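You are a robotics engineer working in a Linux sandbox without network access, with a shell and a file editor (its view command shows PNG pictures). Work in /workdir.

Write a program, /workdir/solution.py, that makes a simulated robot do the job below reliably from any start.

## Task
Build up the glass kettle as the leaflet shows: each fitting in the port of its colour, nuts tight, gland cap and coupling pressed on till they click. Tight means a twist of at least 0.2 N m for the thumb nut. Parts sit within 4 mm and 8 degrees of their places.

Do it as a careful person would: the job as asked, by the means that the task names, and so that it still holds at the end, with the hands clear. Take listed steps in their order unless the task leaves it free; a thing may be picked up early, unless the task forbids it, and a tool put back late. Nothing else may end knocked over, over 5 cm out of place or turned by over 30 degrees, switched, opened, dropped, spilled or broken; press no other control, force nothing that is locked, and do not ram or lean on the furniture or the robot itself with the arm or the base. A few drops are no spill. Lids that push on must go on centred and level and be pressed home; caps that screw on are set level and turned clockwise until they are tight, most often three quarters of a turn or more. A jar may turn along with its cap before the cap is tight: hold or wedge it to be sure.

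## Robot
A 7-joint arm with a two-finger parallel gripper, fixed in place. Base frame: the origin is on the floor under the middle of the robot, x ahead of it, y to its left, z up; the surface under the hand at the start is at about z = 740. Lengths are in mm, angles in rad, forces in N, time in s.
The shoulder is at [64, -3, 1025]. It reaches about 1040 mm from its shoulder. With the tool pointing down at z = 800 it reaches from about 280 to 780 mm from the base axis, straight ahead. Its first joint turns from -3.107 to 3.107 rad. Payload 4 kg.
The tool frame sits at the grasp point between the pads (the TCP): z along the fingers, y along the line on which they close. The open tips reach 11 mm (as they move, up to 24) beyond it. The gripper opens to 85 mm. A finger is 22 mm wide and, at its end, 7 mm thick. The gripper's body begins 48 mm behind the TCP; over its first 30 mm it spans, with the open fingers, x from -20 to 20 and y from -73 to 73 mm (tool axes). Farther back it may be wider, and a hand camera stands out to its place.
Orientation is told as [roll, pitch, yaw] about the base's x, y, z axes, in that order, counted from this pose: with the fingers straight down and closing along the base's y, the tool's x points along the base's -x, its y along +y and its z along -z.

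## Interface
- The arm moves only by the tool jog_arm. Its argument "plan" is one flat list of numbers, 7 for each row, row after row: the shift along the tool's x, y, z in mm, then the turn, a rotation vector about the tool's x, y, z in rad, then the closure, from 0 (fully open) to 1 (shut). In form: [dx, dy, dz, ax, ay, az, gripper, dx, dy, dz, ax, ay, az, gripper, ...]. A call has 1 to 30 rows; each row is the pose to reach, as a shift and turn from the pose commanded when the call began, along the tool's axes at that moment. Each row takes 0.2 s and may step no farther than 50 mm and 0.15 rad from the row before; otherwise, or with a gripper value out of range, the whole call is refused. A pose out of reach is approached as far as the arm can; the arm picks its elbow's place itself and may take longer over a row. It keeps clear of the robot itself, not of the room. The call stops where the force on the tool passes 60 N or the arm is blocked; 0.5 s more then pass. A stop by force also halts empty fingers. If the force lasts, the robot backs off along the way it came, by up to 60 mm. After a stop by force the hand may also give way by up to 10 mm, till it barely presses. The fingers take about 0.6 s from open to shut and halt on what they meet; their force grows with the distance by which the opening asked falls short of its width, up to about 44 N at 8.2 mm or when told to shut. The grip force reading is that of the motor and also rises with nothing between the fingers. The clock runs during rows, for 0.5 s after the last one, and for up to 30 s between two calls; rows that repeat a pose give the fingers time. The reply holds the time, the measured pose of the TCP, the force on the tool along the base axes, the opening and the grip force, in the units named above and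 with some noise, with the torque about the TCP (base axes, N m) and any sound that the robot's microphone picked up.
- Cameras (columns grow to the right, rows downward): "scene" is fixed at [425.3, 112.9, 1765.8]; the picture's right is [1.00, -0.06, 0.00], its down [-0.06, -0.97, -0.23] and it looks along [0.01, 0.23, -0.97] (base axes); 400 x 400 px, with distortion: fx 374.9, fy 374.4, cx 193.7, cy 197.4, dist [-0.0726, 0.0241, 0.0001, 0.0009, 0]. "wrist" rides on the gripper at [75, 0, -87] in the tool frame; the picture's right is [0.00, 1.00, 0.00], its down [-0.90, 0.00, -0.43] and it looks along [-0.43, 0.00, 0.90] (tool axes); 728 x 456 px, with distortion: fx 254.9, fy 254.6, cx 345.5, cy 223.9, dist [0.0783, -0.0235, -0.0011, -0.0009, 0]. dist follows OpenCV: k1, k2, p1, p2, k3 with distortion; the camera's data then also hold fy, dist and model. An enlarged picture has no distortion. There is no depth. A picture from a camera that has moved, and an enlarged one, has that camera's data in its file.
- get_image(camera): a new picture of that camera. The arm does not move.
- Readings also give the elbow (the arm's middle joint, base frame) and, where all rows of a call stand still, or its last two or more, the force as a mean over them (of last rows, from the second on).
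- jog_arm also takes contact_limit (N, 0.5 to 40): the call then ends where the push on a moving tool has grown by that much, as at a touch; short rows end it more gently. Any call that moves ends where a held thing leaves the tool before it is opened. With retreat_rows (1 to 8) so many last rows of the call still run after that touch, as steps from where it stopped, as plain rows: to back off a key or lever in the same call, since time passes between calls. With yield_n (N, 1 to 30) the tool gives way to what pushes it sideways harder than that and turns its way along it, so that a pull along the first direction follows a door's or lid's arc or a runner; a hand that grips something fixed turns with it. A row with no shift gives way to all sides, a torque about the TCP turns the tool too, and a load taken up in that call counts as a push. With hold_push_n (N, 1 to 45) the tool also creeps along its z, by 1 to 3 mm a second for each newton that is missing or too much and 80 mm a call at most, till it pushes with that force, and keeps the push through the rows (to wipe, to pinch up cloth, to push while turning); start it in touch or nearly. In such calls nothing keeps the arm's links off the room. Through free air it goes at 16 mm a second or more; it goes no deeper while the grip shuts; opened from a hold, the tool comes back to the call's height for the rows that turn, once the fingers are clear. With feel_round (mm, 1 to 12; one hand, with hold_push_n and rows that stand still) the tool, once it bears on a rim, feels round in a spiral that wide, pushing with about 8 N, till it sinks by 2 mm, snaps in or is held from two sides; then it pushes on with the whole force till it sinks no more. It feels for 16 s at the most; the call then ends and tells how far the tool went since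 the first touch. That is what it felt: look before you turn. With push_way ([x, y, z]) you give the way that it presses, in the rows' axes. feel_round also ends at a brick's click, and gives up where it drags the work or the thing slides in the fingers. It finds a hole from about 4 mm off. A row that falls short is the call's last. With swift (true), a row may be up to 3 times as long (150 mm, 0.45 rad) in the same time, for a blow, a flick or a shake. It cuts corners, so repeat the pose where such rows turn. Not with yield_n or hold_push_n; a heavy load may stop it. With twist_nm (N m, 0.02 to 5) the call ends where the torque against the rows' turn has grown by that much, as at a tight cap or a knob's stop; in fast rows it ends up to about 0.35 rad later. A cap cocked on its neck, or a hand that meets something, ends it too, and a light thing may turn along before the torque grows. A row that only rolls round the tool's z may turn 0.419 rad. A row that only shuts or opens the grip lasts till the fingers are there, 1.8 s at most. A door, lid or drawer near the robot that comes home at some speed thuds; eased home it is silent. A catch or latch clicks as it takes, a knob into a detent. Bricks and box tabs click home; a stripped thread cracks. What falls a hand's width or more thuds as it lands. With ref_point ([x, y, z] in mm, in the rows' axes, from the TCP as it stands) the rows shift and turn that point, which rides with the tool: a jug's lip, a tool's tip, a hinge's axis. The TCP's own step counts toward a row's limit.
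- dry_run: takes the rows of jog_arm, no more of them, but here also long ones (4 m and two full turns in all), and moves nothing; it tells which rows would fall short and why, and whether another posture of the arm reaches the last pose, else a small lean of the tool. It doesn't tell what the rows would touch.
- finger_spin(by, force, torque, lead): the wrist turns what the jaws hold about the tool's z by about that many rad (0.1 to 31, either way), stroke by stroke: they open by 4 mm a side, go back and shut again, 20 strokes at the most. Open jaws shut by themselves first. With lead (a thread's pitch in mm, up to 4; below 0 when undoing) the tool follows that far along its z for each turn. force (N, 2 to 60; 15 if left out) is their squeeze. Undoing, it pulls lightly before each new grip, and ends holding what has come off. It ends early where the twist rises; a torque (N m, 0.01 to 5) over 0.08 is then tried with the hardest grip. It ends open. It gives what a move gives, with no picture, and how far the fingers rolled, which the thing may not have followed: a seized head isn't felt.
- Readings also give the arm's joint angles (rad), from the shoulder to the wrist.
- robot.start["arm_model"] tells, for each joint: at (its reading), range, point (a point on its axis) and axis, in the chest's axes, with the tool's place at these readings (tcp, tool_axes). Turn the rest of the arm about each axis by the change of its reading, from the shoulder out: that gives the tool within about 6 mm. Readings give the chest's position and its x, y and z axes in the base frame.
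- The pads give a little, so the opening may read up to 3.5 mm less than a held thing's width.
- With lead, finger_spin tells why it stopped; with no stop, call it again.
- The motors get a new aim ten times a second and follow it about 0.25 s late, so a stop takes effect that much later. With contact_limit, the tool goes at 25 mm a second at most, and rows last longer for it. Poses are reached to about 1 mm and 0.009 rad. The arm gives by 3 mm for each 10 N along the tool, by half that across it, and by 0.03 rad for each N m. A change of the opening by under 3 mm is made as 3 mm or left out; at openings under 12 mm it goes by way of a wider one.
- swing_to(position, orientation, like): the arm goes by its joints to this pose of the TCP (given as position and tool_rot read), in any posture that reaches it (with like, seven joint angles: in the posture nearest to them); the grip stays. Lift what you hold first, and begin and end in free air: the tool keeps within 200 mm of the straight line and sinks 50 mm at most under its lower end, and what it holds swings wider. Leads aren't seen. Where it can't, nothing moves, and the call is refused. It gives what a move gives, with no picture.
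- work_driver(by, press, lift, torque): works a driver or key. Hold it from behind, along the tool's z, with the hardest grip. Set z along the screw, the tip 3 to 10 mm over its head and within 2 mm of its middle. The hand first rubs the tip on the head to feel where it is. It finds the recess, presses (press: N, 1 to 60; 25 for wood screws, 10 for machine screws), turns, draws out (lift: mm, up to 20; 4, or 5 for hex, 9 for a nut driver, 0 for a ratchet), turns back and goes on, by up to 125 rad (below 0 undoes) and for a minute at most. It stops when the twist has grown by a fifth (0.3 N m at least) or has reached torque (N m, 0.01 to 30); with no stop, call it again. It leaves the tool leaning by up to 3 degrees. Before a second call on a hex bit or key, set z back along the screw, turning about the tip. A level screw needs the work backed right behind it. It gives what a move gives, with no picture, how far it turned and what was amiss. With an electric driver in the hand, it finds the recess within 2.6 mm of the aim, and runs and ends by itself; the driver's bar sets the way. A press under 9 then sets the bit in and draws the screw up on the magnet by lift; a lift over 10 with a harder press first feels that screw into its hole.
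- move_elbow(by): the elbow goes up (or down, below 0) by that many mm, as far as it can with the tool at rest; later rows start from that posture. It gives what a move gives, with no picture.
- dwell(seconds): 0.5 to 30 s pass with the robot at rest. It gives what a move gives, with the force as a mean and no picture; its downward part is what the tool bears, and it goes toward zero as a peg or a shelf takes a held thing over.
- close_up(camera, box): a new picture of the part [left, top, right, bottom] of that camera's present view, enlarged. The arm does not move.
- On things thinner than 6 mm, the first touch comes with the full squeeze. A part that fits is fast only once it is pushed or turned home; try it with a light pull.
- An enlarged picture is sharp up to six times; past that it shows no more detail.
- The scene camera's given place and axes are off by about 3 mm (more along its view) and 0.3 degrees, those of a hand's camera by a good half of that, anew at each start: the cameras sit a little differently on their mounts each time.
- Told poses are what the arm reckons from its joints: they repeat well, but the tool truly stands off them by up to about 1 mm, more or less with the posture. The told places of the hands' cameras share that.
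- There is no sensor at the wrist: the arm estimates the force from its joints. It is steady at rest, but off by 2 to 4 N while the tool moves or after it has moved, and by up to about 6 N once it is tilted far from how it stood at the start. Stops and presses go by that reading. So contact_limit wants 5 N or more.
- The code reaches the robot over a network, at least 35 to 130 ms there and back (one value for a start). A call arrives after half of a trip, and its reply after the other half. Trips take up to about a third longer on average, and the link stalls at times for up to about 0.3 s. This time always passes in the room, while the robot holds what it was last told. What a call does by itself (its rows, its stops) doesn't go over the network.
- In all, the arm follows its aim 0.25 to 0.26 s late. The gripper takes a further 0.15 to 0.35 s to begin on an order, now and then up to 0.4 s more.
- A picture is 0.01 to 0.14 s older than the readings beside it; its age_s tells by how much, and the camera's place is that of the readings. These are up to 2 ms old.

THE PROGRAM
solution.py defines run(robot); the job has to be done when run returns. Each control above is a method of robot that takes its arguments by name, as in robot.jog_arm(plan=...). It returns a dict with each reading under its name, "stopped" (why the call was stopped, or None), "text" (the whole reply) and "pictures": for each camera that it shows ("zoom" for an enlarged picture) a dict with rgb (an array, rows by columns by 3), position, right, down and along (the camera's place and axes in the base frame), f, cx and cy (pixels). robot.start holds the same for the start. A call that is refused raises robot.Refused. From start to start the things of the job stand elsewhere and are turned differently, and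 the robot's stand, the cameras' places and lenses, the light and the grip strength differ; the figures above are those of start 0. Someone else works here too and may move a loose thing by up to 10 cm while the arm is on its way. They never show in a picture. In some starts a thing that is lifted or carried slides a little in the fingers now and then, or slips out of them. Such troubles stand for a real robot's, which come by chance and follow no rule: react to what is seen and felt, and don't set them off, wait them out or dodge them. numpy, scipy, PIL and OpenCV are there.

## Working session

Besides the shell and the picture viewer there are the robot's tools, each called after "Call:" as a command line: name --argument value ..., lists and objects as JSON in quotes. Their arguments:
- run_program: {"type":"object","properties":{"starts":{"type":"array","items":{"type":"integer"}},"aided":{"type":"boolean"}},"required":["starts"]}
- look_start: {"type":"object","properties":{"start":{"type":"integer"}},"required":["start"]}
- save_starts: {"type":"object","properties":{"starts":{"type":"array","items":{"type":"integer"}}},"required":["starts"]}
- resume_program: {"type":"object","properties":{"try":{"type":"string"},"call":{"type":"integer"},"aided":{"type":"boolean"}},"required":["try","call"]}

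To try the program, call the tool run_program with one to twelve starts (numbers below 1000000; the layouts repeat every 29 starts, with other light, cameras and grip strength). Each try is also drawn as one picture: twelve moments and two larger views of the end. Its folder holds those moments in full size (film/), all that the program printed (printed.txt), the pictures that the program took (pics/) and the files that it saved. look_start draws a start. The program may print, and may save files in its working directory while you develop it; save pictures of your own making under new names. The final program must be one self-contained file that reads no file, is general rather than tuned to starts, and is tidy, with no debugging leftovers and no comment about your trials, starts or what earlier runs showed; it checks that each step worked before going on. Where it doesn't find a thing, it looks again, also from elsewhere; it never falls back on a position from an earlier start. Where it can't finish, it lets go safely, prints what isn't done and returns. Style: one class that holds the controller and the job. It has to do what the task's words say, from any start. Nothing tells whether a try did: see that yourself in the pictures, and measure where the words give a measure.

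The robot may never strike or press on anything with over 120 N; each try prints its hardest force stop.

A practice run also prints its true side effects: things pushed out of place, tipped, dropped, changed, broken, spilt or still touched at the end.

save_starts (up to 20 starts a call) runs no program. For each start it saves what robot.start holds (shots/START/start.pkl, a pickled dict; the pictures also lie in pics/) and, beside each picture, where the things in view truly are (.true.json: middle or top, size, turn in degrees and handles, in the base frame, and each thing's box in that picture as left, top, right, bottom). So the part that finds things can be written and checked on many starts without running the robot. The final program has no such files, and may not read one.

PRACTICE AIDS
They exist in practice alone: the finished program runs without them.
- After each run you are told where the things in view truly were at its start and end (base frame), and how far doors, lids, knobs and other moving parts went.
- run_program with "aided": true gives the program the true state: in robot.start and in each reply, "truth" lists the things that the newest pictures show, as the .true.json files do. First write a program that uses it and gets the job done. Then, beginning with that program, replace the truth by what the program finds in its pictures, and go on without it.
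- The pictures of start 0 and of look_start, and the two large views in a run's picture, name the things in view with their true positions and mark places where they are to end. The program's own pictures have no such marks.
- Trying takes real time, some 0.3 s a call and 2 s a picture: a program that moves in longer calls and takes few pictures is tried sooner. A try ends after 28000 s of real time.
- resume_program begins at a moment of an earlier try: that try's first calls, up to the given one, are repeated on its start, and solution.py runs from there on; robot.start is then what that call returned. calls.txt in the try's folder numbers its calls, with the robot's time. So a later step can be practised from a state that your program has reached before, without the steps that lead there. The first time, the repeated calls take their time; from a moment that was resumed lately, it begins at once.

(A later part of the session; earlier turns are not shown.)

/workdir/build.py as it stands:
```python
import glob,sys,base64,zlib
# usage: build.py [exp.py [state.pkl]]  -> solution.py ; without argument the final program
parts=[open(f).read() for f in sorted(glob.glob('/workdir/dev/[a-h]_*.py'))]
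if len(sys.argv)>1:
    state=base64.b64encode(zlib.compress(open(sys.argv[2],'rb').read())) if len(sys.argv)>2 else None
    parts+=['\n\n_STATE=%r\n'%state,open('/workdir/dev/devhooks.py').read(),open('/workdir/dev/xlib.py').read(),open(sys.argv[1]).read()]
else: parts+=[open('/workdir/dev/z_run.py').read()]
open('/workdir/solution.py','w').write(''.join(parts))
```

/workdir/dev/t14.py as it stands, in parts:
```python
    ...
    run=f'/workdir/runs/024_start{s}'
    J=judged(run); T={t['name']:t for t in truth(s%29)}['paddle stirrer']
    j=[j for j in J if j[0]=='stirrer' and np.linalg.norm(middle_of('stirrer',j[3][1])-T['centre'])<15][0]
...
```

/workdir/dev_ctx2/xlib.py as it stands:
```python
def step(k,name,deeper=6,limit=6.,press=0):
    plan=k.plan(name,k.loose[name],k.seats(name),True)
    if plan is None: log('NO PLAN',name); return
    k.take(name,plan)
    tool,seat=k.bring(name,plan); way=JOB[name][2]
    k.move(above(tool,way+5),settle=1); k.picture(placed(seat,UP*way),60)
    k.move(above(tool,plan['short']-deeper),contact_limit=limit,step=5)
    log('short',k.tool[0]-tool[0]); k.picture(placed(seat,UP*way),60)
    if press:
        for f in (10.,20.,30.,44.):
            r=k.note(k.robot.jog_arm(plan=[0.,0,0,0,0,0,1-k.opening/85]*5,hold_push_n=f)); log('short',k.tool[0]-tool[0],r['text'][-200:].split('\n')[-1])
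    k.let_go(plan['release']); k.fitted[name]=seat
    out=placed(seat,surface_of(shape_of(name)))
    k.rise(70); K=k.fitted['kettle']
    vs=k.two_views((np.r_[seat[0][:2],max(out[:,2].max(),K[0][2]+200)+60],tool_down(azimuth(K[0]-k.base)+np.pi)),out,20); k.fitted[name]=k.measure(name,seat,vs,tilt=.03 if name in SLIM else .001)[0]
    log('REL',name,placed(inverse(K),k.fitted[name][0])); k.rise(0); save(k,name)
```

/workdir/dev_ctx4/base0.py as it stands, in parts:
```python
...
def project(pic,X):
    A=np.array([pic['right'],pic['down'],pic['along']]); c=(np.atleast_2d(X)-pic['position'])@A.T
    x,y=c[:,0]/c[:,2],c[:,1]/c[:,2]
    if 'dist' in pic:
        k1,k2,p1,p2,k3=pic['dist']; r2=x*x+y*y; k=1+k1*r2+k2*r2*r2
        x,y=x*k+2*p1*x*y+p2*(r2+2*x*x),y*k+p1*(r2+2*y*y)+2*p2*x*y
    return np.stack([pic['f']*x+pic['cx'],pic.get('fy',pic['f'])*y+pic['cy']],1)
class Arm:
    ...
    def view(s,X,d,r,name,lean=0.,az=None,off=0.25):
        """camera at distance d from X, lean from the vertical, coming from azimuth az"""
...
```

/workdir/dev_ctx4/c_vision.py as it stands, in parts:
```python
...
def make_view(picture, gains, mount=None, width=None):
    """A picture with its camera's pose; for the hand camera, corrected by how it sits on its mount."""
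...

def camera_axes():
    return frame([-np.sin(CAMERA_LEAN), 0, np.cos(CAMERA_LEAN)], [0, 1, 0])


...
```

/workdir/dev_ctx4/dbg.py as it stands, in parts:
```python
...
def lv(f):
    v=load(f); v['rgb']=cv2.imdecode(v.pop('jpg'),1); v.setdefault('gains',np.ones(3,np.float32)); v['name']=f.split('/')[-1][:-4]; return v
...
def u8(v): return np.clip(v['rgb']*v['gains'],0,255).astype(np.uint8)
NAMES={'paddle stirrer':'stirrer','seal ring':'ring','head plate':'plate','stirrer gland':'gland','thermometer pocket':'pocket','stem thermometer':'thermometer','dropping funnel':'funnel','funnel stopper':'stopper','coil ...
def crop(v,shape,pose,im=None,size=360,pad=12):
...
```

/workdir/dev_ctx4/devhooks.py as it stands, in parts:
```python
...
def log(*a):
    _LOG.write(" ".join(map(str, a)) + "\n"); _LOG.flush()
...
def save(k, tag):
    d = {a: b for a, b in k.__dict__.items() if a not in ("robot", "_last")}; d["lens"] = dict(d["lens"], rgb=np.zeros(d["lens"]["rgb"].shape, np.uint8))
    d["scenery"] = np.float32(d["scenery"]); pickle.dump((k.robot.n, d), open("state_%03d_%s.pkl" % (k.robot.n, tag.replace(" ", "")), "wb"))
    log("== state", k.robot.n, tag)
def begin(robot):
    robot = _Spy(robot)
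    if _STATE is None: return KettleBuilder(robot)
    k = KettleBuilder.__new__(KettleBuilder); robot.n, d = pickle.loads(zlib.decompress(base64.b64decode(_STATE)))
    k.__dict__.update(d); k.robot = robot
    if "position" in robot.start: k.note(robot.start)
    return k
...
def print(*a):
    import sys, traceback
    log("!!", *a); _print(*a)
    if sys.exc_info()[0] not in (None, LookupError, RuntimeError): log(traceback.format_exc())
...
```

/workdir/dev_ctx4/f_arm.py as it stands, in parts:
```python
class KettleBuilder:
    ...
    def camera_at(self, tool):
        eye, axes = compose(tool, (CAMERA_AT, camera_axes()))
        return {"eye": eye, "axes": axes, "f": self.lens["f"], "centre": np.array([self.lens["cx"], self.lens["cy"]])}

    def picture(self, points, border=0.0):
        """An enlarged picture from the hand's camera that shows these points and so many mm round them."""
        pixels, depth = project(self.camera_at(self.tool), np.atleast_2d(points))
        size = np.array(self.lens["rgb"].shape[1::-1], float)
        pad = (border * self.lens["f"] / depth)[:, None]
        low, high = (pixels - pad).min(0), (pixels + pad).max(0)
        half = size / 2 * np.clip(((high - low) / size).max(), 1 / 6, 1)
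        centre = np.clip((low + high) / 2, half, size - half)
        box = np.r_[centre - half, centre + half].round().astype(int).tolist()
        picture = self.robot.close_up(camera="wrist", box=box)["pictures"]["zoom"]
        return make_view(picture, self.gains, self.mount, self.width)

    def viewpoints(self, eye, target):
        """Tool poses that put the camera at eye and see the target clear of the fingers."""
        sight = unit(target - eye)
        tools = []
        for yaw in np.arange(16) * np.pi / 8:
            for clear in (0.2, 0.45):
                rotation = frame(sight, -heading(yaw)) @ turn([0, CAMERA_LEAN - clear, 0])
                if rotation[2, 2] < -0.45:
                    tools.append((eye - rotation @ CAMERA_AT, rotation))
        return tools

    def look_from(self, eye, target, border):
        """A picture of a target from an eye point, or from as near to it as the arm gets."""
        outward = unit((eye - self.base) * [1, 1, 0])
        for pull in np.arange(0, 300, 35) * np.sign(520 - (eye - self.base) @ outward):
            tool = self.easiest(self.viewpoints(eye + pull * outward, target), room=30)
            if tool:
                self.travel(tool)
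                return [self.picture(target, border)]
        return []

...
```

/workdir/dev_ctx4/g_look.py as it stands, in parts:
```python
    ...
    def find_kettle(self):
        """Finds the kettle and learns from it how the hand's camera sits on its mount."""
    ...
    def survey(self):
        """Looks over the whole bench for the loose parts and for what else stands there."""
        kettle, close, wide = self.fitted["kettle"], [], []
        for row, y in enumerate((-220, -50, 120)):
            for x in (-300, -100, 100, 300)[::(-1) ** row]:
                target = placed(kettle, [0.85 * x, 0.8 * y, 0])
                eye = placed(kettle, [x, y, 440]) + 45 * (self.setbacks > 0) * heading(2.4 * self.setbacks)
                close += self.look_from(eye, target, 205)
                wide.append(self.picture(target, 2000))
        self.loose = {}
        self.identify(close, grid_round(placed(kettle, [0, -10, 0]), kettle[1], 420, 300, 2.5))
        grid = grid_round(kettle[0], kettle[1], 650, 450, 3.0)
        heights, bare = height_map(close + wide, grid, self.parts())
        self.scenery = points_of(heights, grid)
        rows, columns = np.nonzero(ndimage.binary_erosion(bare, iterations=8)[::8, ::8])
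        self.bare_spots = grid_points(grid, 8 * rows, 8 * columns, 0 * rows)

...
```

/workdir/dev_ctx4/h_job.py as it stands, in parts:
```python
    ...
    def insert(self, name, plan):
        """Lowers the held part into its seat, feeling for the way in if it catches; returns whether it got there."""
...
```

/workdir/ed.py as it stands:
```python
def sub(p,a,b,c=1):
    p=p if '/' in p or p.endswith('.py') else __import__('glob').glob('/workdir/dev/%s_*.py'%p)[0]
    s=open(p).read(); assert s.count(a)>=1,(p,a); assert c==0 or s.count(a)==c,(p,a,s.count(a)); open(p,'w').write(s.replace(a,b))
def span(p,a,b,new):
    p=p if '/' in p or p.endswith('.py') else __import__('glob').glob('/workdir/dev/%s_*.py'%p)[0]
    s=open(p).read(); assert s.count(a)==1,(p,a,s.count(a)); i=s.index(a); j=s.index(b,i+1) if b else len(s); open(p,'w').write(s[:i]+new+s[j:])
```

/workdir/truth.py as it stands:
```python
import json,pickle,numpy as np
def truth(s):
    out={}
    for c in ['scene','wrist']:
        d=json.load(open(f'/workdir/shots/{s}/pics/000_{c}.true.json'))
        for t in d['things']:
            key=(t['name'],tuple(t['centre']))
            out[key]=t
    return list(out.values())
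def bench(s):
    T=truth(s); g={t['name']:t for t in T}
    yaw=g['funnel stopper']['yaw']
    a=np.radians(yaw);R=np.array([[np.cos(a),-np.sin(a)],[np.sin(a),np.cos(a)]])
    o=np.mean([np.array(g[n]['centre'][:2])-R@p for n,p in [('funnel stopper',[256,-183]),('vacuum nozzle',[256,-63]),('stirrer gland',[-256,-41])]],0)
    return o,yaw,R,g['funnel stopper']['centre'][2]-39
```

View /workdir/pics/m.png

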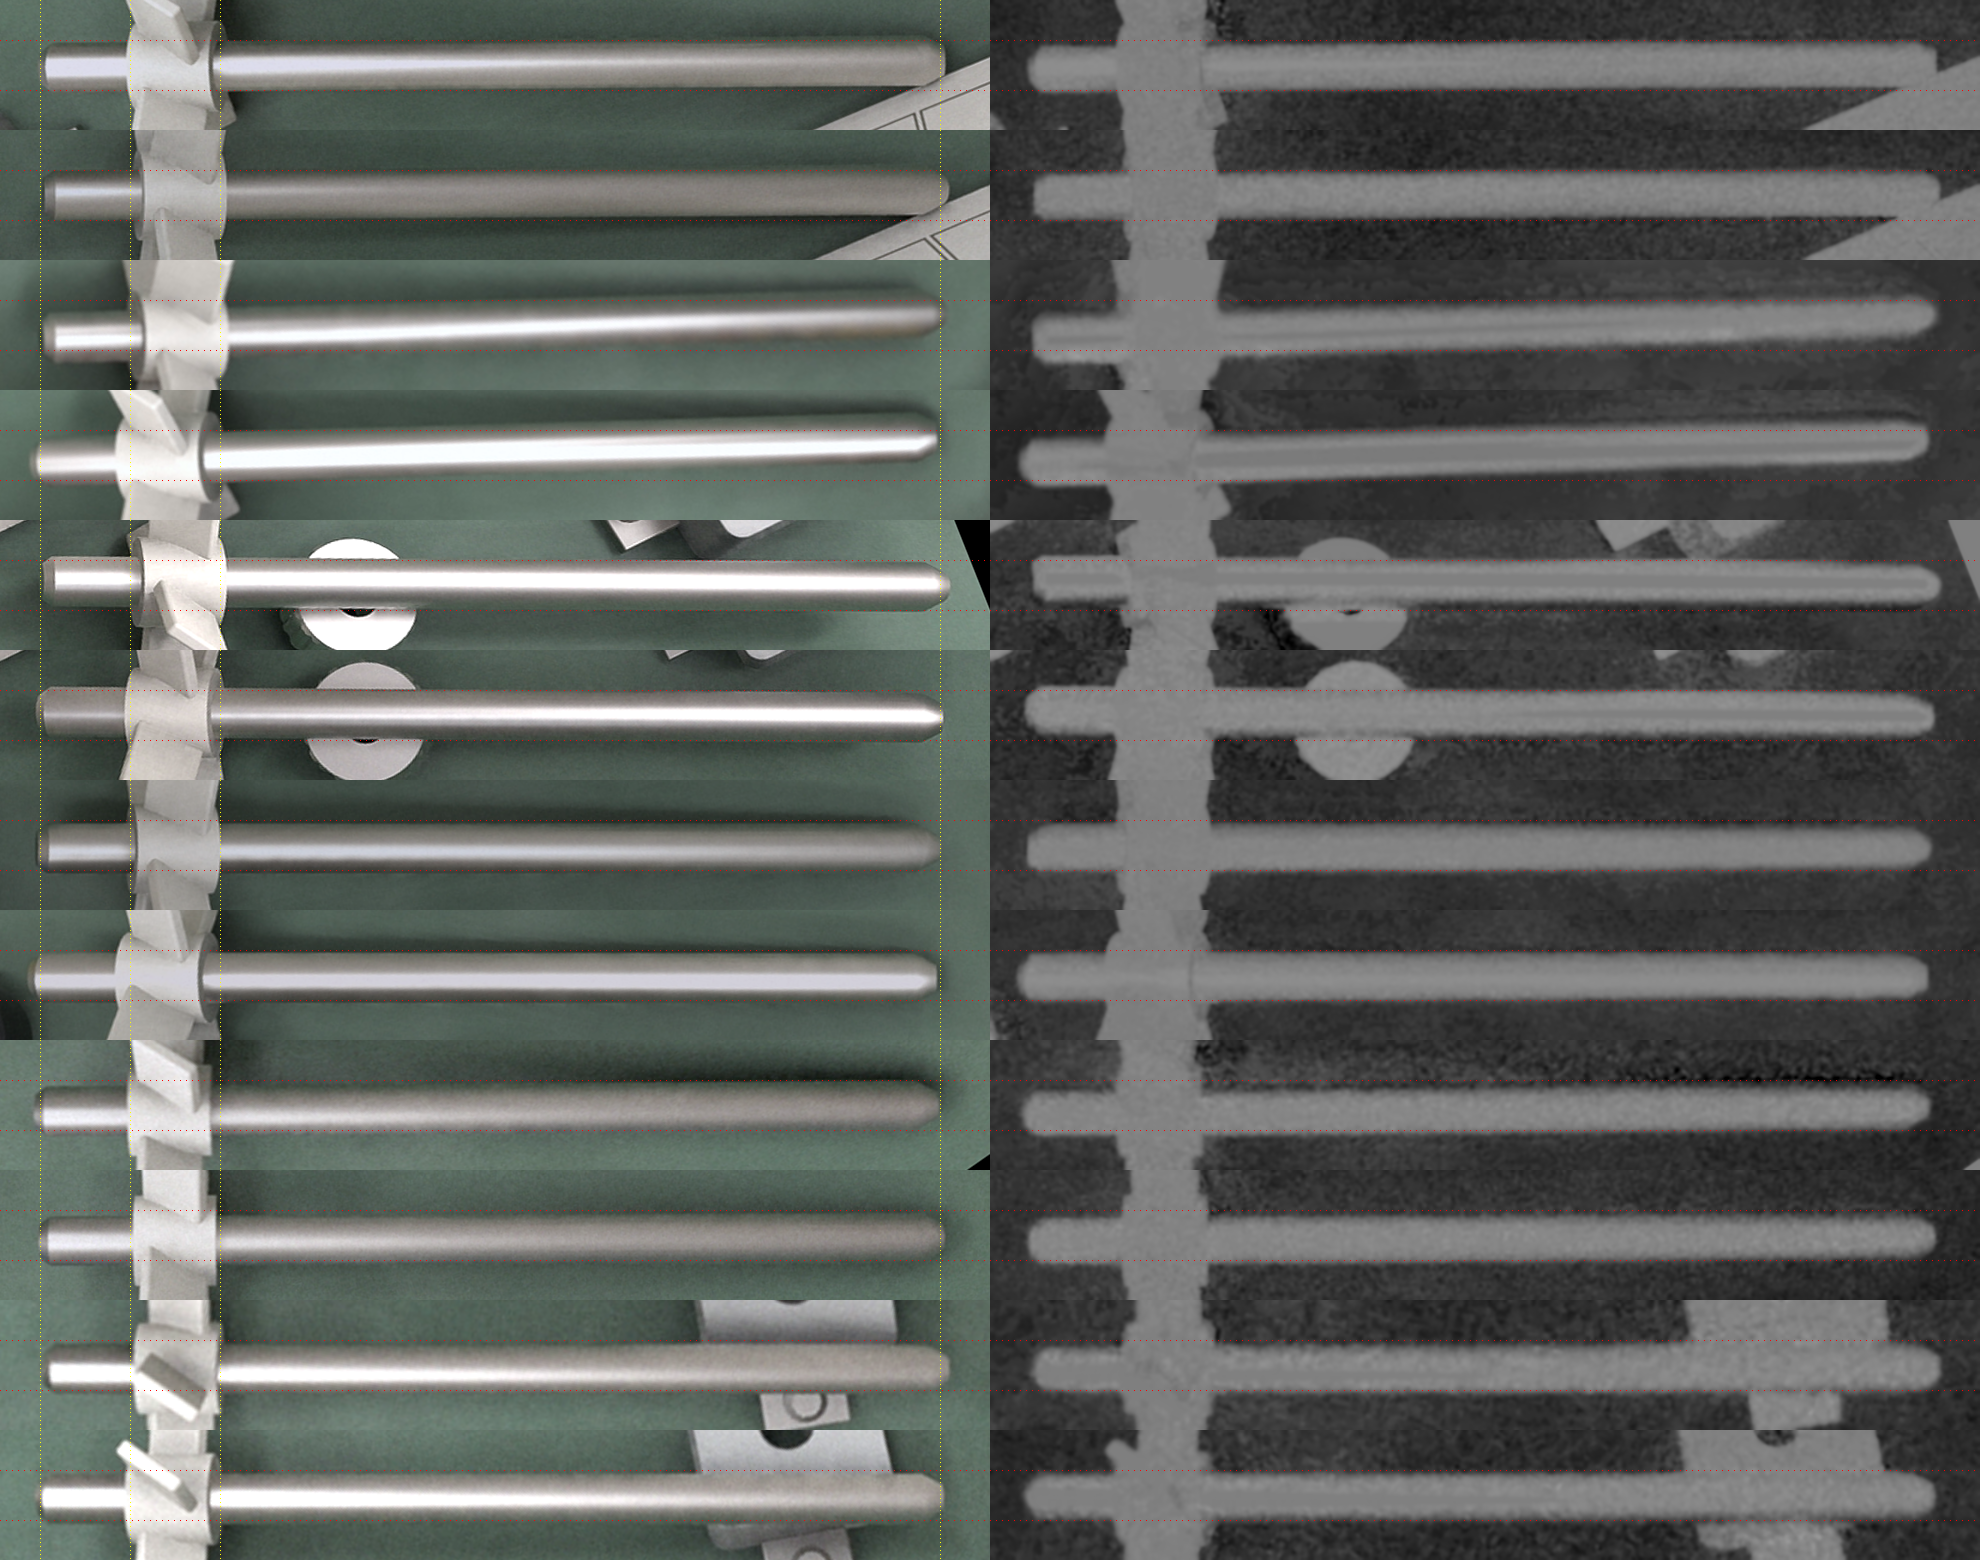

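```bash
cd /workdir && ls runs/024_start33 | grep -v -E "^(v|fit)[0-9]" ; ls runs/024_start33/pics | wc -l; du -sh runs/024_start33; cat runs/024_start33/printed.txt | head -20; W=150 ./S 024_start33 | grep -E "PLAN|LYING|!!" | head -40; python3 - <<'E'
import sys; sys.path.insert(0,'/workdir')
from truth import *
for s in range(29):
    o,yaw,R,z=bench(s); T=truth(s); row=[]
    for n in ('paddle stirrer','thermometer pocket','stem thermometer','dropping funnel','coil condenser'):
        t=[t for t in T if t['name']==n]
        row.append('%-22s'%(str((R.T@(np.array(t[0]['centre'][:2])-o)).round().astype(int).tolist()+[int(t[0]['centre'][2]-740),t[0]['tilt']]).replace(' ','') if t else '-'))
    print('%2d'%s,*row)
E
```

```text
calls.txt
film
film.png
judged.pkl
log.txt
pics
printed.txt
solution.py
state_208_survey.pkl
state_239_ring.pkl
656
191M	runs/024_start33
Trying again: the stirrer doesn't go in.
Trying again: the stirrer isn't where it was.
Trying again: the stirrer isn't where it was.
Trying again: the stirrer doesn't sit in its place.
Trying again: the stirrer isn't where it was.
Trying again: the stirrer isn't where it was.
Trying again: the stirrer isn't where it was.
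Trying again: the stirrer isn't where it was.
Trying again: the fingers missed the stirrer.
Trying again: the fingers missed the stirrer.
Stopped: the stirrer can't be fitted. Not fitted: stirrer, plate, nut 1, nut 2, nut 3, gland, cap, coupling, pocket, thermometer, funnel, stopper, condenser, nozzle.
PLAN ring cost 0.91 on [-52. 0. 26.45] lean 0 pickz -1.00 open 38 rel 38 short 0 cpu 0.2
PLAN stirrer cost 2.09 on [ -4.24 -16.57 141.04] lean 45 pickz -0.54 open 32 rel 32 short 0 cpu 1.8
!! Trying again: the stirrer doesn't go in.
PLAN stirrer cost 1.54 on [ -2.49 -9.94 167.6 ] lean 45 pickz -0.53 open 32 rel 32 short 0 cpu 1.2
!! Trying again: the stirrer isn't where it was.
PLAN stirrer cost 2.03 on [ -4.61 -16.46 141.04] lean 45 pickz -0.56 open 32 rel 32 short 0 cpu 0.7
!! Trying again: the stirrer isn't where it was.
PLAN stirrer cost 2.43 on [ -0.22 -16.71 136.22] lean 60 pickz -0.76 open 32 rel 32 short 0 cpu 1.2
!! Trying again: the stirrer doesn't sit in its place.
PLAN stirrer cost 0.50 on [ 0. 0. 139.5] lean 0 pickz -1.00 open 32 rel 32 short 0 cpu 1.9
!! Trying again: the stirrer isn't where it was.
PLAN stirrer cost 0.48 on [ 0. 0. 134.5] lean 0 pickz -1.00 open 32 rel 32 short 0 cpu 1.9
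!! Trying again: the stirrer isn't where it was.
PLAN stirrer cost 0.87 on [ 2.26 2.99 169.01] lean 15 pickz -0.91 open 32 rel 32 short 0 cpu 2.1
!! Trying again: the stirrer isn't where it was.
PLAN stirrer cost 0.92 on [ -1.71 0.46 162.71] lean 30 pickz -0.87 open 32 rel 32 short 0 cpu 2.2
!! Trying again: the stirrer isn't where it was.
PLAN stirrer cost 0.72 on [ -3.62 0.97 169.01] lean 15 pickz -0.97 open 32 rel 32 short 0 cpu 2.2
!! Trying again: the fingers missed the stirrer.
PLAN stirrer cost 0.55 on [ 0. 0. 137.] lean 0 pickz -0.94 open 32 rel 32 short 0 cpu 2.2
!! Trying again: the fingers missed the stirrer.
!! Stopped: the stirrer can't be fitted. Not fitted: stirrer,plate,nut 1,nut 2,nut 3,gland,cap,coupling,pocket,thermometer,funnel,stopper,condenser,no
 0 [-34,185,15,96]        [-140,-34,9,84]        [18,-148,10,79]        [282,39,17,87]         [324,-111,63,0]       
 1 [-132,2,15,96]         [-227,-241,9,84]       [-256,-103,49,0]       [302,-147,17,87]       [205,30,63,0]         
 2 [-88,167,22,90]        [10,-134,9,84]         [-356,-42,45,180]      [156,29,16,82]         [109,144,63,0]        
 3 [-135,64,21,94]        [57,-128,14,93]        [-229,117,10,80]       [132,138,17,87]        [353,-51,63,0]        
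 4 [13,124,15,96]         [-167,-16,9,84]        [-174,95,10,79]        [237,113,17,87]        [94,75,17,90]         
 5 [6,146,15,96]          [-160,117,9,84]        [-264,175,10,79]       [33,-167,17,87]        [155,-245,63,0]       
 6 [-105,118,15,96]       [-222,38,9,84]         [-263,137,10,79]       [161,19,17,87]         [11,-118,14,90]       
 7 [-177,43,15,96]        [-185,-247,9,84]       [-289,-216,10,79]      [184,104,17,87]        [199,-227,63,0]       
 8 [-267,118,15,96]       [-257,-165,50,0]       [-274,-227,10,79]      [278,48,18,92]         [-16,131,63,0]        
 9 [-262,137,15,96]       [-316,74,9,84]         [-180,25,10,79]        [138,90,17,87]         [99,-192,63,0]        
10 [-142,103,24,92]       [-154,-6,9,84]         [-242,167,10,79]       [158,80,17,87]         [43,-179,63,0]        
11 [-268,0,15,96]         [-225,-266,7,80]       [-52,133,10,79]        [334,8,17,87]          [153,-55,15,90]       
12 [-243,44,18,93]        [-17,-214,9,84]        [-167,61,10,79]        [-25,-151,17,87]       [213,111,63,0]        
13 [-166,110,23,92]       [-253,-218,9,84]       [-254,141,10,79]       [181,45,17,87]         [324,-127,63,0]       
14 [-248,40,15,96]        [-16,-218,9,84]        [-179,45,10,79]        [84,-144,17,87]        [-26,126,63,0]        
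15 [-227,37,15,96]        [-136,-46,9,84]        [-207,-38,10,79]       [314,-228,17,87]       [204,-93,63,0]        
16 [-171,117,15,96]       [-224,121,9,84]        [-166,-7,10,79]        [17,-171,20,94]        [307,-36,63,0]        
17 [-238,18,15,96]        [-160,-52,9,84]        [-221,221,10,79]       [291,103,17,87]        [151,-158,28,81]      
18 [-168,64,15,96]        [-169,-251,9,84]       [-368,-179,10,79]      [246,183,17,87]        [122,76,63,0]         
19 [-247,158,24,92]       [-189,-30,9,84]        [20,150,10,79]         [207,-141,17,90]       [150,27,63,0]         
20 [-209,65,15,96]        [-193,-26,9,84]        [-199,167,10,79]       [211,104,17,87]        [270,-241,63,0]       
21 [-247,77,15,96]        [-233,-234,9,84]       [-279,-148,49,2]       [165,69,17,90]         [209,-51,63,0]        
22 [135,111,15,96]        [-256,-165,50,0]       [-177,44,10,79]        [142,-30,17,87]        [186,-189,75,0]       
23 [108,23,15,96]         [-159,7,9,84]          [-219,122,10,79]       [251,150,17,87]        [165,-139,63,0]       
24 [-10,121,15,96]        [-28,-136,9,84]        [-140,-29,10,79]       [262,-235,17,87]       [335,-67,63,0]        
25 [-154,32,15,96]        [-216,143,9,84]        [-280,89,10,79]        [172,32,17,87]         [144,-48,63,0]        
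26 [-109,168,17,98]       [-195,54,9,84]         [-153,-47,10,79]       [271,-246,17,87]       [313,-74,63,0]        
27 [-221,167,15,96]       [-133,17,9,84]         [-297,131,10,79]       [302,-236,17,87]       [84,-91,56,38]        
28 [-170,49,15,96]        [-261,119,9,84]        [-337,-216,10,79]      [-10,-142,17,87]       [166,-10,63,0]        
```

```bash
cd /workdir && grep " pic " runs/024_start33/log.txt | sed -n '8,14p;200,206p'; python3 - <<'E'
exec(open('/workdir/dev/dbg.py').read())
import re
L=[re.match(r'\s+#(\d+) pic (.*)',l).groups() for l in open('runs/024_start33/log.txt') if ' pic ' in l]
for n,b in L[7:14]+L[199:206]:
    v=lv(f'runs/024_start33/v{int(n):03d}.pkl'); b=np.array(eval(b)); k=v['rgb'].shape[1]/(b[2]-b[0])
    print(n,v['rgb'].shape,v['f']/k,(v['centre']+.5)/k+b[:2]-.5)
E
cat runs/024_start33/pics/000_wrist.json; cat dev/x6.py dev/xlib.py dev/z_run.py; W=130 ./L 024_start33 | head -60
```

```text
  #25 pic [154, 53, 537, 293]
  #26 pic [0, 0, 728, 456]
  #28 pic [137, 0, 555, 262]
  #29 pic [0, 0, 728, 456]
  #31 pic [137, 0, 556, 263]
  #32 pic [0, 0, 728, 456]
  #36 pic [154, 52, 538, 292]
  #369 pic [274, 0, 511, 148]
  #370 pic [164, 128, 292, 208]
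  #371 pic [335, 123, 496, 223]
  #372 pic [352, 108, 528, 218]
  #376 pic [280, 123, 418, 210]
  #377 pic [203, 154, 331, 234]
  #378 pic [278, 133, 413, 217]
25 (453, 728, 3) 258.89326923076925 [344.895 221.273]
26 (453, 728, 3) 259.7 [341.4 220.5]
28 (453, 728, 3) 262.9725274725275 [344.868 220.73 ]
29 (453, 728, 3) 259.7 [341.4 220.5]
31 (453, 728, 3) 262.62321428571425 [344.906 220.396]
32 (453, 728, 3) 259.7 [341.4 220.5]
36 (453, 728, 3) 259.6747252747253 [344.92  221.715]
369 (453, 728, 3) 261.4162087912088 [345.967 220.906]
370 (453, 728, 3) 256.3164835164835 [342.296 222.691]
371 (453, 728, 3) 258.17500000000007 [345.823 223.612]
372 (453, 728, 3) 257.15824175824173 [347.027 222.819]
376 (453, 728, 3) 254.93983516483516 [345.088 222.341]
377 (453, 728, 3) 255.24395604395605 [343.546 223.126]
378 (453, 728, 3) 256.2960164835165 [344.981 223.291]
{"position": [90.0, 420.0, 1119.6], "right": [-0.0012, 1.0, -0.0022], "down": [0.9025, 0.002, 0.4307], "along": [0.4307, -0.0015, -0.9025], "f": 254.9, "cx": 345.5, "cy": 223.9, "fy": 254.6, "dist": [0.0783, -0.0235, -0.0011, -0.0009, 0], "model": "radial", "age_s": 0.022}
def run(robot):
    import resource
    k = begin(robot)
    try:
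        k.find_kettle(); k.survey()
    except Exception:
        import traceback; log(traceback.format_exc()); raise
    log("END clock", k.robot.clock, "cpu", time.process_time(), "mem", resource.getrusage(resource.RUSAGE_SELF).ru_maxrss // 1000)


def run(robot):
    KettleBuilder(robot).build()
  #1 t1 j 1  p [164.6,420.0,1032.0] [0.0,0.0,0.0] f [-0.1,0.0,0.1] tz 0.01 w 85.1 0.1 q3 -0.0  
  #2 t7 swing 0  p [548.3,300.4,1039.8] [-0.002,-0.003,-2.588] f [0.0,1.0,0.3] tz -0.13 w 85.1 0.0 q3 0.0  
  #3 t8 j 2  p [548.1,299.8,1040.2] [0.002,0.005,-2.588] f [0.9,0.6,0.0] tz -0.15 w 85.1 0.1 q3 0.0  
  #5 t11 j 4  p [550.1,301.2,1010.1] [-0.002,-0.004,-2.597] f [-0.2,-0.6,0.1] tz -0.06 w 85.1 0.1 q3 0.0  
  #7 t12 j 4  p [550.4,301.7,919.9] [-0.002,-0.004,-2.597] f [0.4,-0.1,0.5] tz -0.11 w 85.1 0.1 q3 0.0  
  #9 t14 j 3  p [550.3,301.5,1010.4] [-0.002,-0.002,-2.597] f [0.9,-0.1,0.3] tz -0.25 w 85.1 0.0 q3 0.0  
  #10 t14 j 1  p [550.5,301.4,1009.6] [-0.002,-0.002,-2.597] f [0.9,-0.1,0.2] tz -0.25 w 85.1 0.0 q3 0.0  
  #11 t21 swing 0  p [550.5,301.6,1010.2] [-0.003,0.0,1.693] f [0.0,-1.3,-0.1] tz -0.14 w 85.1 0.1 q3 0.0  
  #12 t22 j 2  p [550.8,301.4,1009.4] [0.005,0.002,1.695] f [0.1,-0.9,-0.1] tz -0.11 w 85.1 0.0 q3 0.0  
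  #14 t24 j 4  p [550.7,301.9,919.7] [0.005,0.002,1.695] f [0.2,-1.6,0.4] tz -0.19 w 85.1 0.1 q3 0.0  
  #16 t25 j 3  p [551.2,301.0,1009.8] [0.005,0.002,1.693] f [0.5,0.1,-0.8] tz -0.13 w 85.1 0.2 q3 0.0  
  #17 t26 j 1  p [550.8,301.0,1010.0] [0.005,0.002,1.695] f [0.5,0.1,-0.3] tz -0.12 w 85.1 0.0 q3 0.0  
  #18 t38 swing 0  p [550.6,301.9,1010.7] [0.002,0.0,-0.592] f [0.2,-1.1,0.8] tz -0.07 w 85.1 0.0 q3 -0.0  
  #19 t39 j 2  p [550.5,301.9,1009.4] [0.002,0.0,-0.592] f [0.3,-1.1,0.8] tz -0.05 w 85.1 0.0 q3 -0.0  
  #21 t40 j 4  p [550.1,300.8,919.3] [-0.002,0.002,-0.59] f [1.4,0.4,-0.3] tz -0.04 w 85.1 0.1 q3 0.0  
  #23 t42 j 3  p [550.4,300.8,1010.2] [0.0,0.0,-0.59] f [0.2,-1.4,-0.9] tz -0.16 w 85.1 0.0 q3 -0.0  
KETTLE [550.51 301.88 740.  ] [ -0.16  -0.12 -45.01] [-0.48 -1.39 -1.47 -2.87  2.27 -1.06]
  #24 t46 j 11  p [247.9,359.1,1083.9] [-0.003,0.105,0.004] f [1.4,-0.5,0.3] tz -0.15 w 85.1 0.0 q3 -0.3  
  #27 t48 j 9  p [400.9,193.2,1099.7] [0.073,-0.077,-0.398] f [-0.1,-0.5,0.4] tz -0.11 w 85.1 0.0 q3 -0.1  
  #30 t51 j 8  p [522.1,30.6,1091.9] [0.098,0.024,-0.787] f [1.1,0.9,-0.5] tz -0.12 w 85.1 0.0 q3 0.2  
  #33 t52 j 1  p [521.9,30.8,1092.2] [0.098,0.024,-0.787] f [1.1,0.9,-0.5] tz -0.11 w 85.1 0.2 q3 0.2  
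  #34 t55 swing 0  p [586.9,-97.1,1072.3] [-0.059,0.37,-1.983] f [0.3,1.6,0.7] tz -0.13 w 85.1 0.0 q3 -0.0  
  #35 t56 j 2  p [586.7,-96.8,1072.5] [-0.059,0.37,-1.981] f [0.3,1.7,0.7] tz -0.12 w 85.1 0.0 q3 -0.0  
  #38 t57 j 1  p [586.7,-96.8,1072.4] [-0.059,0.37,-1.981] f [0.3,1.7,0.7] tz -0.12 w 85.1 0.0 q3 -0.0  
  #39 t60 swing 0  p [684.6,28.5,1077.5] [-0.106,0.263,-2.386] f [0.3,0.3,1.2] tz -0.14 w 85.1 0.0 q3 0.0  
  #40 t61 j 2  p [684.4,28.1,1077.3] [-0.106,0.263,-2.386] f [0.1,0.3,1.0] tz -0.13 w 85.1 0.2 q3 0.0  
  #43 t64 j 8  p [555.2,130.0,1089.8] [-0.014,0.022,-1.962] f [0.5,-0.4,-0.4] tz -0.17 w 85.1 0.1 q3 -0.0  
  #46 t66 j 8  p [448.0,262.9,1093.9] [0.047,-0.014,-1.572] f [0.5,-0.6,-0.3] tz -0.28 w 85.1 0.1 q3 -0.2  
  #49 t68 j 8  p [330.6,425.7,1082.1] [0.061,0.161,-1.169] f [-0.3,-0.1,1.1] tz -0.17 w 85.1 0.0 q3 -0.4  
  #52 t70 j 1  p [330.9,425.6,1082.3] [0.061,0.161,-1.169] f [-0.3,-0.1,1.3] tz -0.17 w 85.1 0.1 q3 -0.4  
  #53 t73 swing 0  p [406.0,541.2,1081.0] [0.077,0.152,-1.951] f [0.7,0.1,0.9] tz -0.13 w 85.1 0.1 q3 -0.0  
  #54 t74 j 2  p [407.1,541.2,1081.1] [0.077,0.152,-1.95] f [0.5,0.4,0.5] tz -0.13 w 85.1 0.1 q3 -0.0  
  #57 t76 j 8  p [525.5,415.6,1080.2] [0.037,0.189,-2.353] f [-0.4,-0.1,0.3] tz -0.08 w 85.1 0.1 q3 0.0  
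  #60 t79 j 8  p [652.5,296.4,1079.8] [-0.009,0.185,-2.75] f [1.6,0.4,0.7] tz -0.19 w 85.1 0.1 q3 0.1  
  #63 t81 j 7  p [731.8,167.2,1075.9] [-0.066,0.284,3.122] f [-0.1,0.7,0.2] tz -0.11 w 85.1 0.0 q3 0.2  
CANDS cpu 36 41
  #66 t112 j 4  p [732.9,167.5,1074.4] [-0.066,0.284,3.124] f [0.0,0.8,0.4] tz -0.03 w 85.1 0.0 q3 0.2  
  #82 t116 j 7  p [651.6,296.6,1079.9] [-0.009,0.19,-2.747] f [-0.6,-0.8,0.0] tz -0.01 w 85.1 0.0 q3 0.1  
  #94 t120 j 8  p [526.4,416.1,1079.5] [0.042,0.185,-2.351] f [0.8,-0.2,-0.5] tz -0.13 w 85.1 0.1 q3 0.1  
  #104 t124 j 8  p [406.9,541.1,1080.6] [0.082,0.15,-1.95] f [1.1,-0.1,0.5] tz -0.19 w 85.1 0.1 q3 -0.0  
  #115 t126 j 1  p [407.1,540.9,1080.7] [0.082,0.15,-1.95] f [1.1,-0.2,0.5] tz -0.19 w 85.1 0.0 q3 -0.0  
  #116 t129 swing 0  p [330.4,425.1,1081.9] [0.059,0.164,-1.166] f [0.5,1.0,0.9] tz -0.24 w 85.1 0.0 q3 -0.1  
  #117 t130 j 2  p [331.6,425.8,1082.1] [0.058,0.156,-1.167] f [0.4,0.7,0.8] tz -0.2 w 85.1 0.0 q3 -0.1  
  #134 t134 j 8  p [447.6,262.3,1094.7] [0.051,-0.016,-1.576] f [0.3,0.7,-0.4] tz -0.31 w 85.1 0.2 q3 0.1  
  #145 t138 j 8  p [555.6,130.6,1089.5] [-0.016,0.017,-1.958] f [1.2,0.2,0.2] tz -0.12 w 85.1 0.0 q3 0.2  
  #151 t141 j 8  p [684.4,27.6,1077.9] [-0.103,0.269,-2.384] f [-0.3,1.1,-0.3] tz -0.36 w 85.1 0.1 q3 0.3  
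  #165 t143 j 1  p [684.2,27.8,1078.1] [-0.103,0.269,-2.382] f [-0.4,1.1,-0.3] tz -0.37 w 85.1 0.1 q3 0.3  
  #166 t146 swing 0  p [586.5,-96.7,1072.8] [-0.056,0.37,-1.977] f [1.3,1.2,1.5] tz -0.07 w 85.1 0.1 q3 -0.0  
  #167 t147 j 2  p [586.7,-96.7,1072.4] [-0.058,0.37,-1.979] f [1.3,1.2,1.5] tz -0.08 w 85.1 0.0 q3 -0.0  
  #175 t148 j 1  p [586.7,-96.6,1072.5] [-0.056,0.37,-1.979] f [1.3,1.1,1.5] tz -0.08 w 85.1 0.1 q3 -0.0  
  #176 t152 swing 0  p [521.9,31.2,1092.2] [0.098,0.025,-0.787] f [1.2,1.2,0.3] tz -0.31 w 85.1 0.0 q3 -0.0  
  #177 t153 j 2  p [522.0,31.1,1092.0] [0.098,0.026,-0.787] f [1.2,1.2,0.2] tz -0.31 w 85.1 0.0 q3 -0.0  
  #183 t154 j 1  p [522.0,31.1,1092.0] [0.098,0.026,-0.787] f [1.2,1.2,0.3] tz -0.31 w 85.1 0.0 q3 -0.0  
  #184 t156 swing 0  p [401.1,193.9,1100.1] [0.07,-0.079,-0.398] f [0.5,-0.1,-1.0] tz -0.22 w 85.1 0.0 q3 -0.1  
  #185 t157 j 2  p [401.3,193.5,1100.0] [0.07,-0.077,-0.4] f [0.4,-0.2,-0.9] tz -0.22 w 85.1 0.0 q3 -0.1  
  #191 t159 j 1  p [401.3,193.5,1100.1] [0.07,-0.079,-0.4] f [0.4,-0.2,-0.9] tz -0.22 w 85.1 0.1 q3 -0.1  
  #192 t161 swing 0  p [248.0,359.2,1084.3] [-0.005,0.103,0.005] f [0.4,0.0,0.3] tz -0.05 w 85.1 0.0 q3 -0.1  
  #193 t162 j 2  p [248.0,359.2,1084.3] [-0.005,0.103,0.005] f [0.4,0.1,0.3] tz -0.05 w 85.1 0.1 q3 -0.1  
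MEASURE 194 plate d [ 0.24 -0.12 -0.19] tilt 0.0 rel [-110.21 -190.32    0.14] tiltabs 0.0 support 0.72 like 0.48
JUDGE plate [135,186,194] [338. 245. 762.] tilt 0 merit 1.24
```

```bash
cd /workdir && python3 - <<'E'
from ed import *
sub('c','''def camera_axes():''','''def joined(pictures):
    """One picture out of several enlarged ones that were taken from the same place."""
    scales = pictures[0]["f"] / np.array([[p["f"]] for p in pictures])
    corners = -scales * [(p["cx"], p["cy"]) for p in pictures]
    low, high = corners.min(0), (corners + scales * [p["rgb"].shape[1::-1] for p in pictures]).max(0)
    width, height = np.round(high - low).astype(int)
    rgb = np.zeros((height, width, 3), np.uint8)
    for picture, scale, corner in zip(pictures, scales, corners):
        cv2.warpAffine(picture["rgb"], np.c_[scale * np.eye(2), corner - low], (width, height), rgb,
                       cv2.INTER_LINEAR, cv2.BORDER_TRANSPARENT)
    return {**pictures[0], "rgb": rgb, "cx": -low[0], "cy": -low[1]}


def reframed(view, rgb, corner=0, scale=1.0):
    """The view with a cut or scaled picture."""
    kept = {key: view[key] for key in view if key not in ("open", "maps", "opponent")}
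    return {**kept, "rgb": rgb, "f": scale * view["f"], "centre": scale * (view["centre"] - corner + 0.5) - 0.5}


def halved(view):
    return reframed(view, cv2.resize(view["rgb"], None, fx=0.5, fy=0.5, interpolation=cv2.INTER_AREA), scale=0.5)


def cut_out(view, points, border):
    """The part of a view that shows these points and so many mm round them."""
    pixels, depth = project(view, points)
    pad, size = border * view["f"] / depth.min(), np.array(view["rgb"].shape[1::-1])
    low = np.clip(pixels.min(0) - pad, 0, size - 16).astype(int)
    high = np.clip(pixels.max(0) + pad, low + 16, size).astype(int)
    return reframed(view, view["rgb"][low[1]:high[1], low[0]:high[0]], low)


def camera_axes():''')
span('f','    def picture(self','    def viewpoints','''    def picture(self, points, border=0.0, tiles=1):
        """An enlarged picture from the hand's camera that shows these points and so many mm round them."""
        pixels, depth = project(self.camera_at(self.tool), np.atleast_2d(points))
        size = np.array(self.lens["rgb"].shape[1::-1], float)
        pad = (border * self.lens["f"] / depth)[:, None]
        low, high = (pixels - pad).min(0), (pixels + pad).max(0)
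        half = size / 2 * np.clip(((high - low) / size).max(), 1 / 6, 1)
        corner, tile = np.clip((low + high) / 2, half, size - half) - half, 2 * half / tiles
        pictures = []
        for place in itertools.product(range(tiles), repeat=2):
            box = np.clip(corner + tile * np.add(place, [[-0.02], [1.02]]), 0, size).round().astype(int)
            pictures.append(self.robot.close_up(camera="wrist", box=box.ravel().tolist())["pictures"]["zoom"])
        return make_view(joined(pictures) if tiles > 1 else pictures[0], self.gains, self.mount, self.width)

''')
sub('f','def look_from(self, eye, target, border):','def look_from(self, eye, target, border, tiles=1):')
sub('f','return [self.picture(target, border)]','return [self.picture(target, border, tiles)]')
sub('g','close += self.look_from(eye, target, 205)','close += self.look_from(eye, target, 205, tiles=2)')
E
cat > dev/x7.py <<'E'
def run(robot):
    import resource
    k = begin(robot)
    def stop(views, grid):
        pickle.dump((k.fitted["kettle"], k.mount, [v["n"] for v in views], k.base), open("tour.pkl", "wb")); save(k, "tour"); raise StopIteration
    k.identify = stop
    try:
        k.find_kettle(); k.survey()
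    except StopIteration:
        pass
    except Exception:
        import traceback; log(traceback.format_exc()); raise
    log("END clock", k.robot.clock, "cpu", time.process_time(), "mem", resource.getrusage(resource.RUSAGE_SELF).ru_maxrss // 1000)
E
python3 build.py dev/x7.py && python3 -c "import solution"; rm -rf runs/024_start*/pics runs/02[23]_start*/pics
```

```text
(no output)
```

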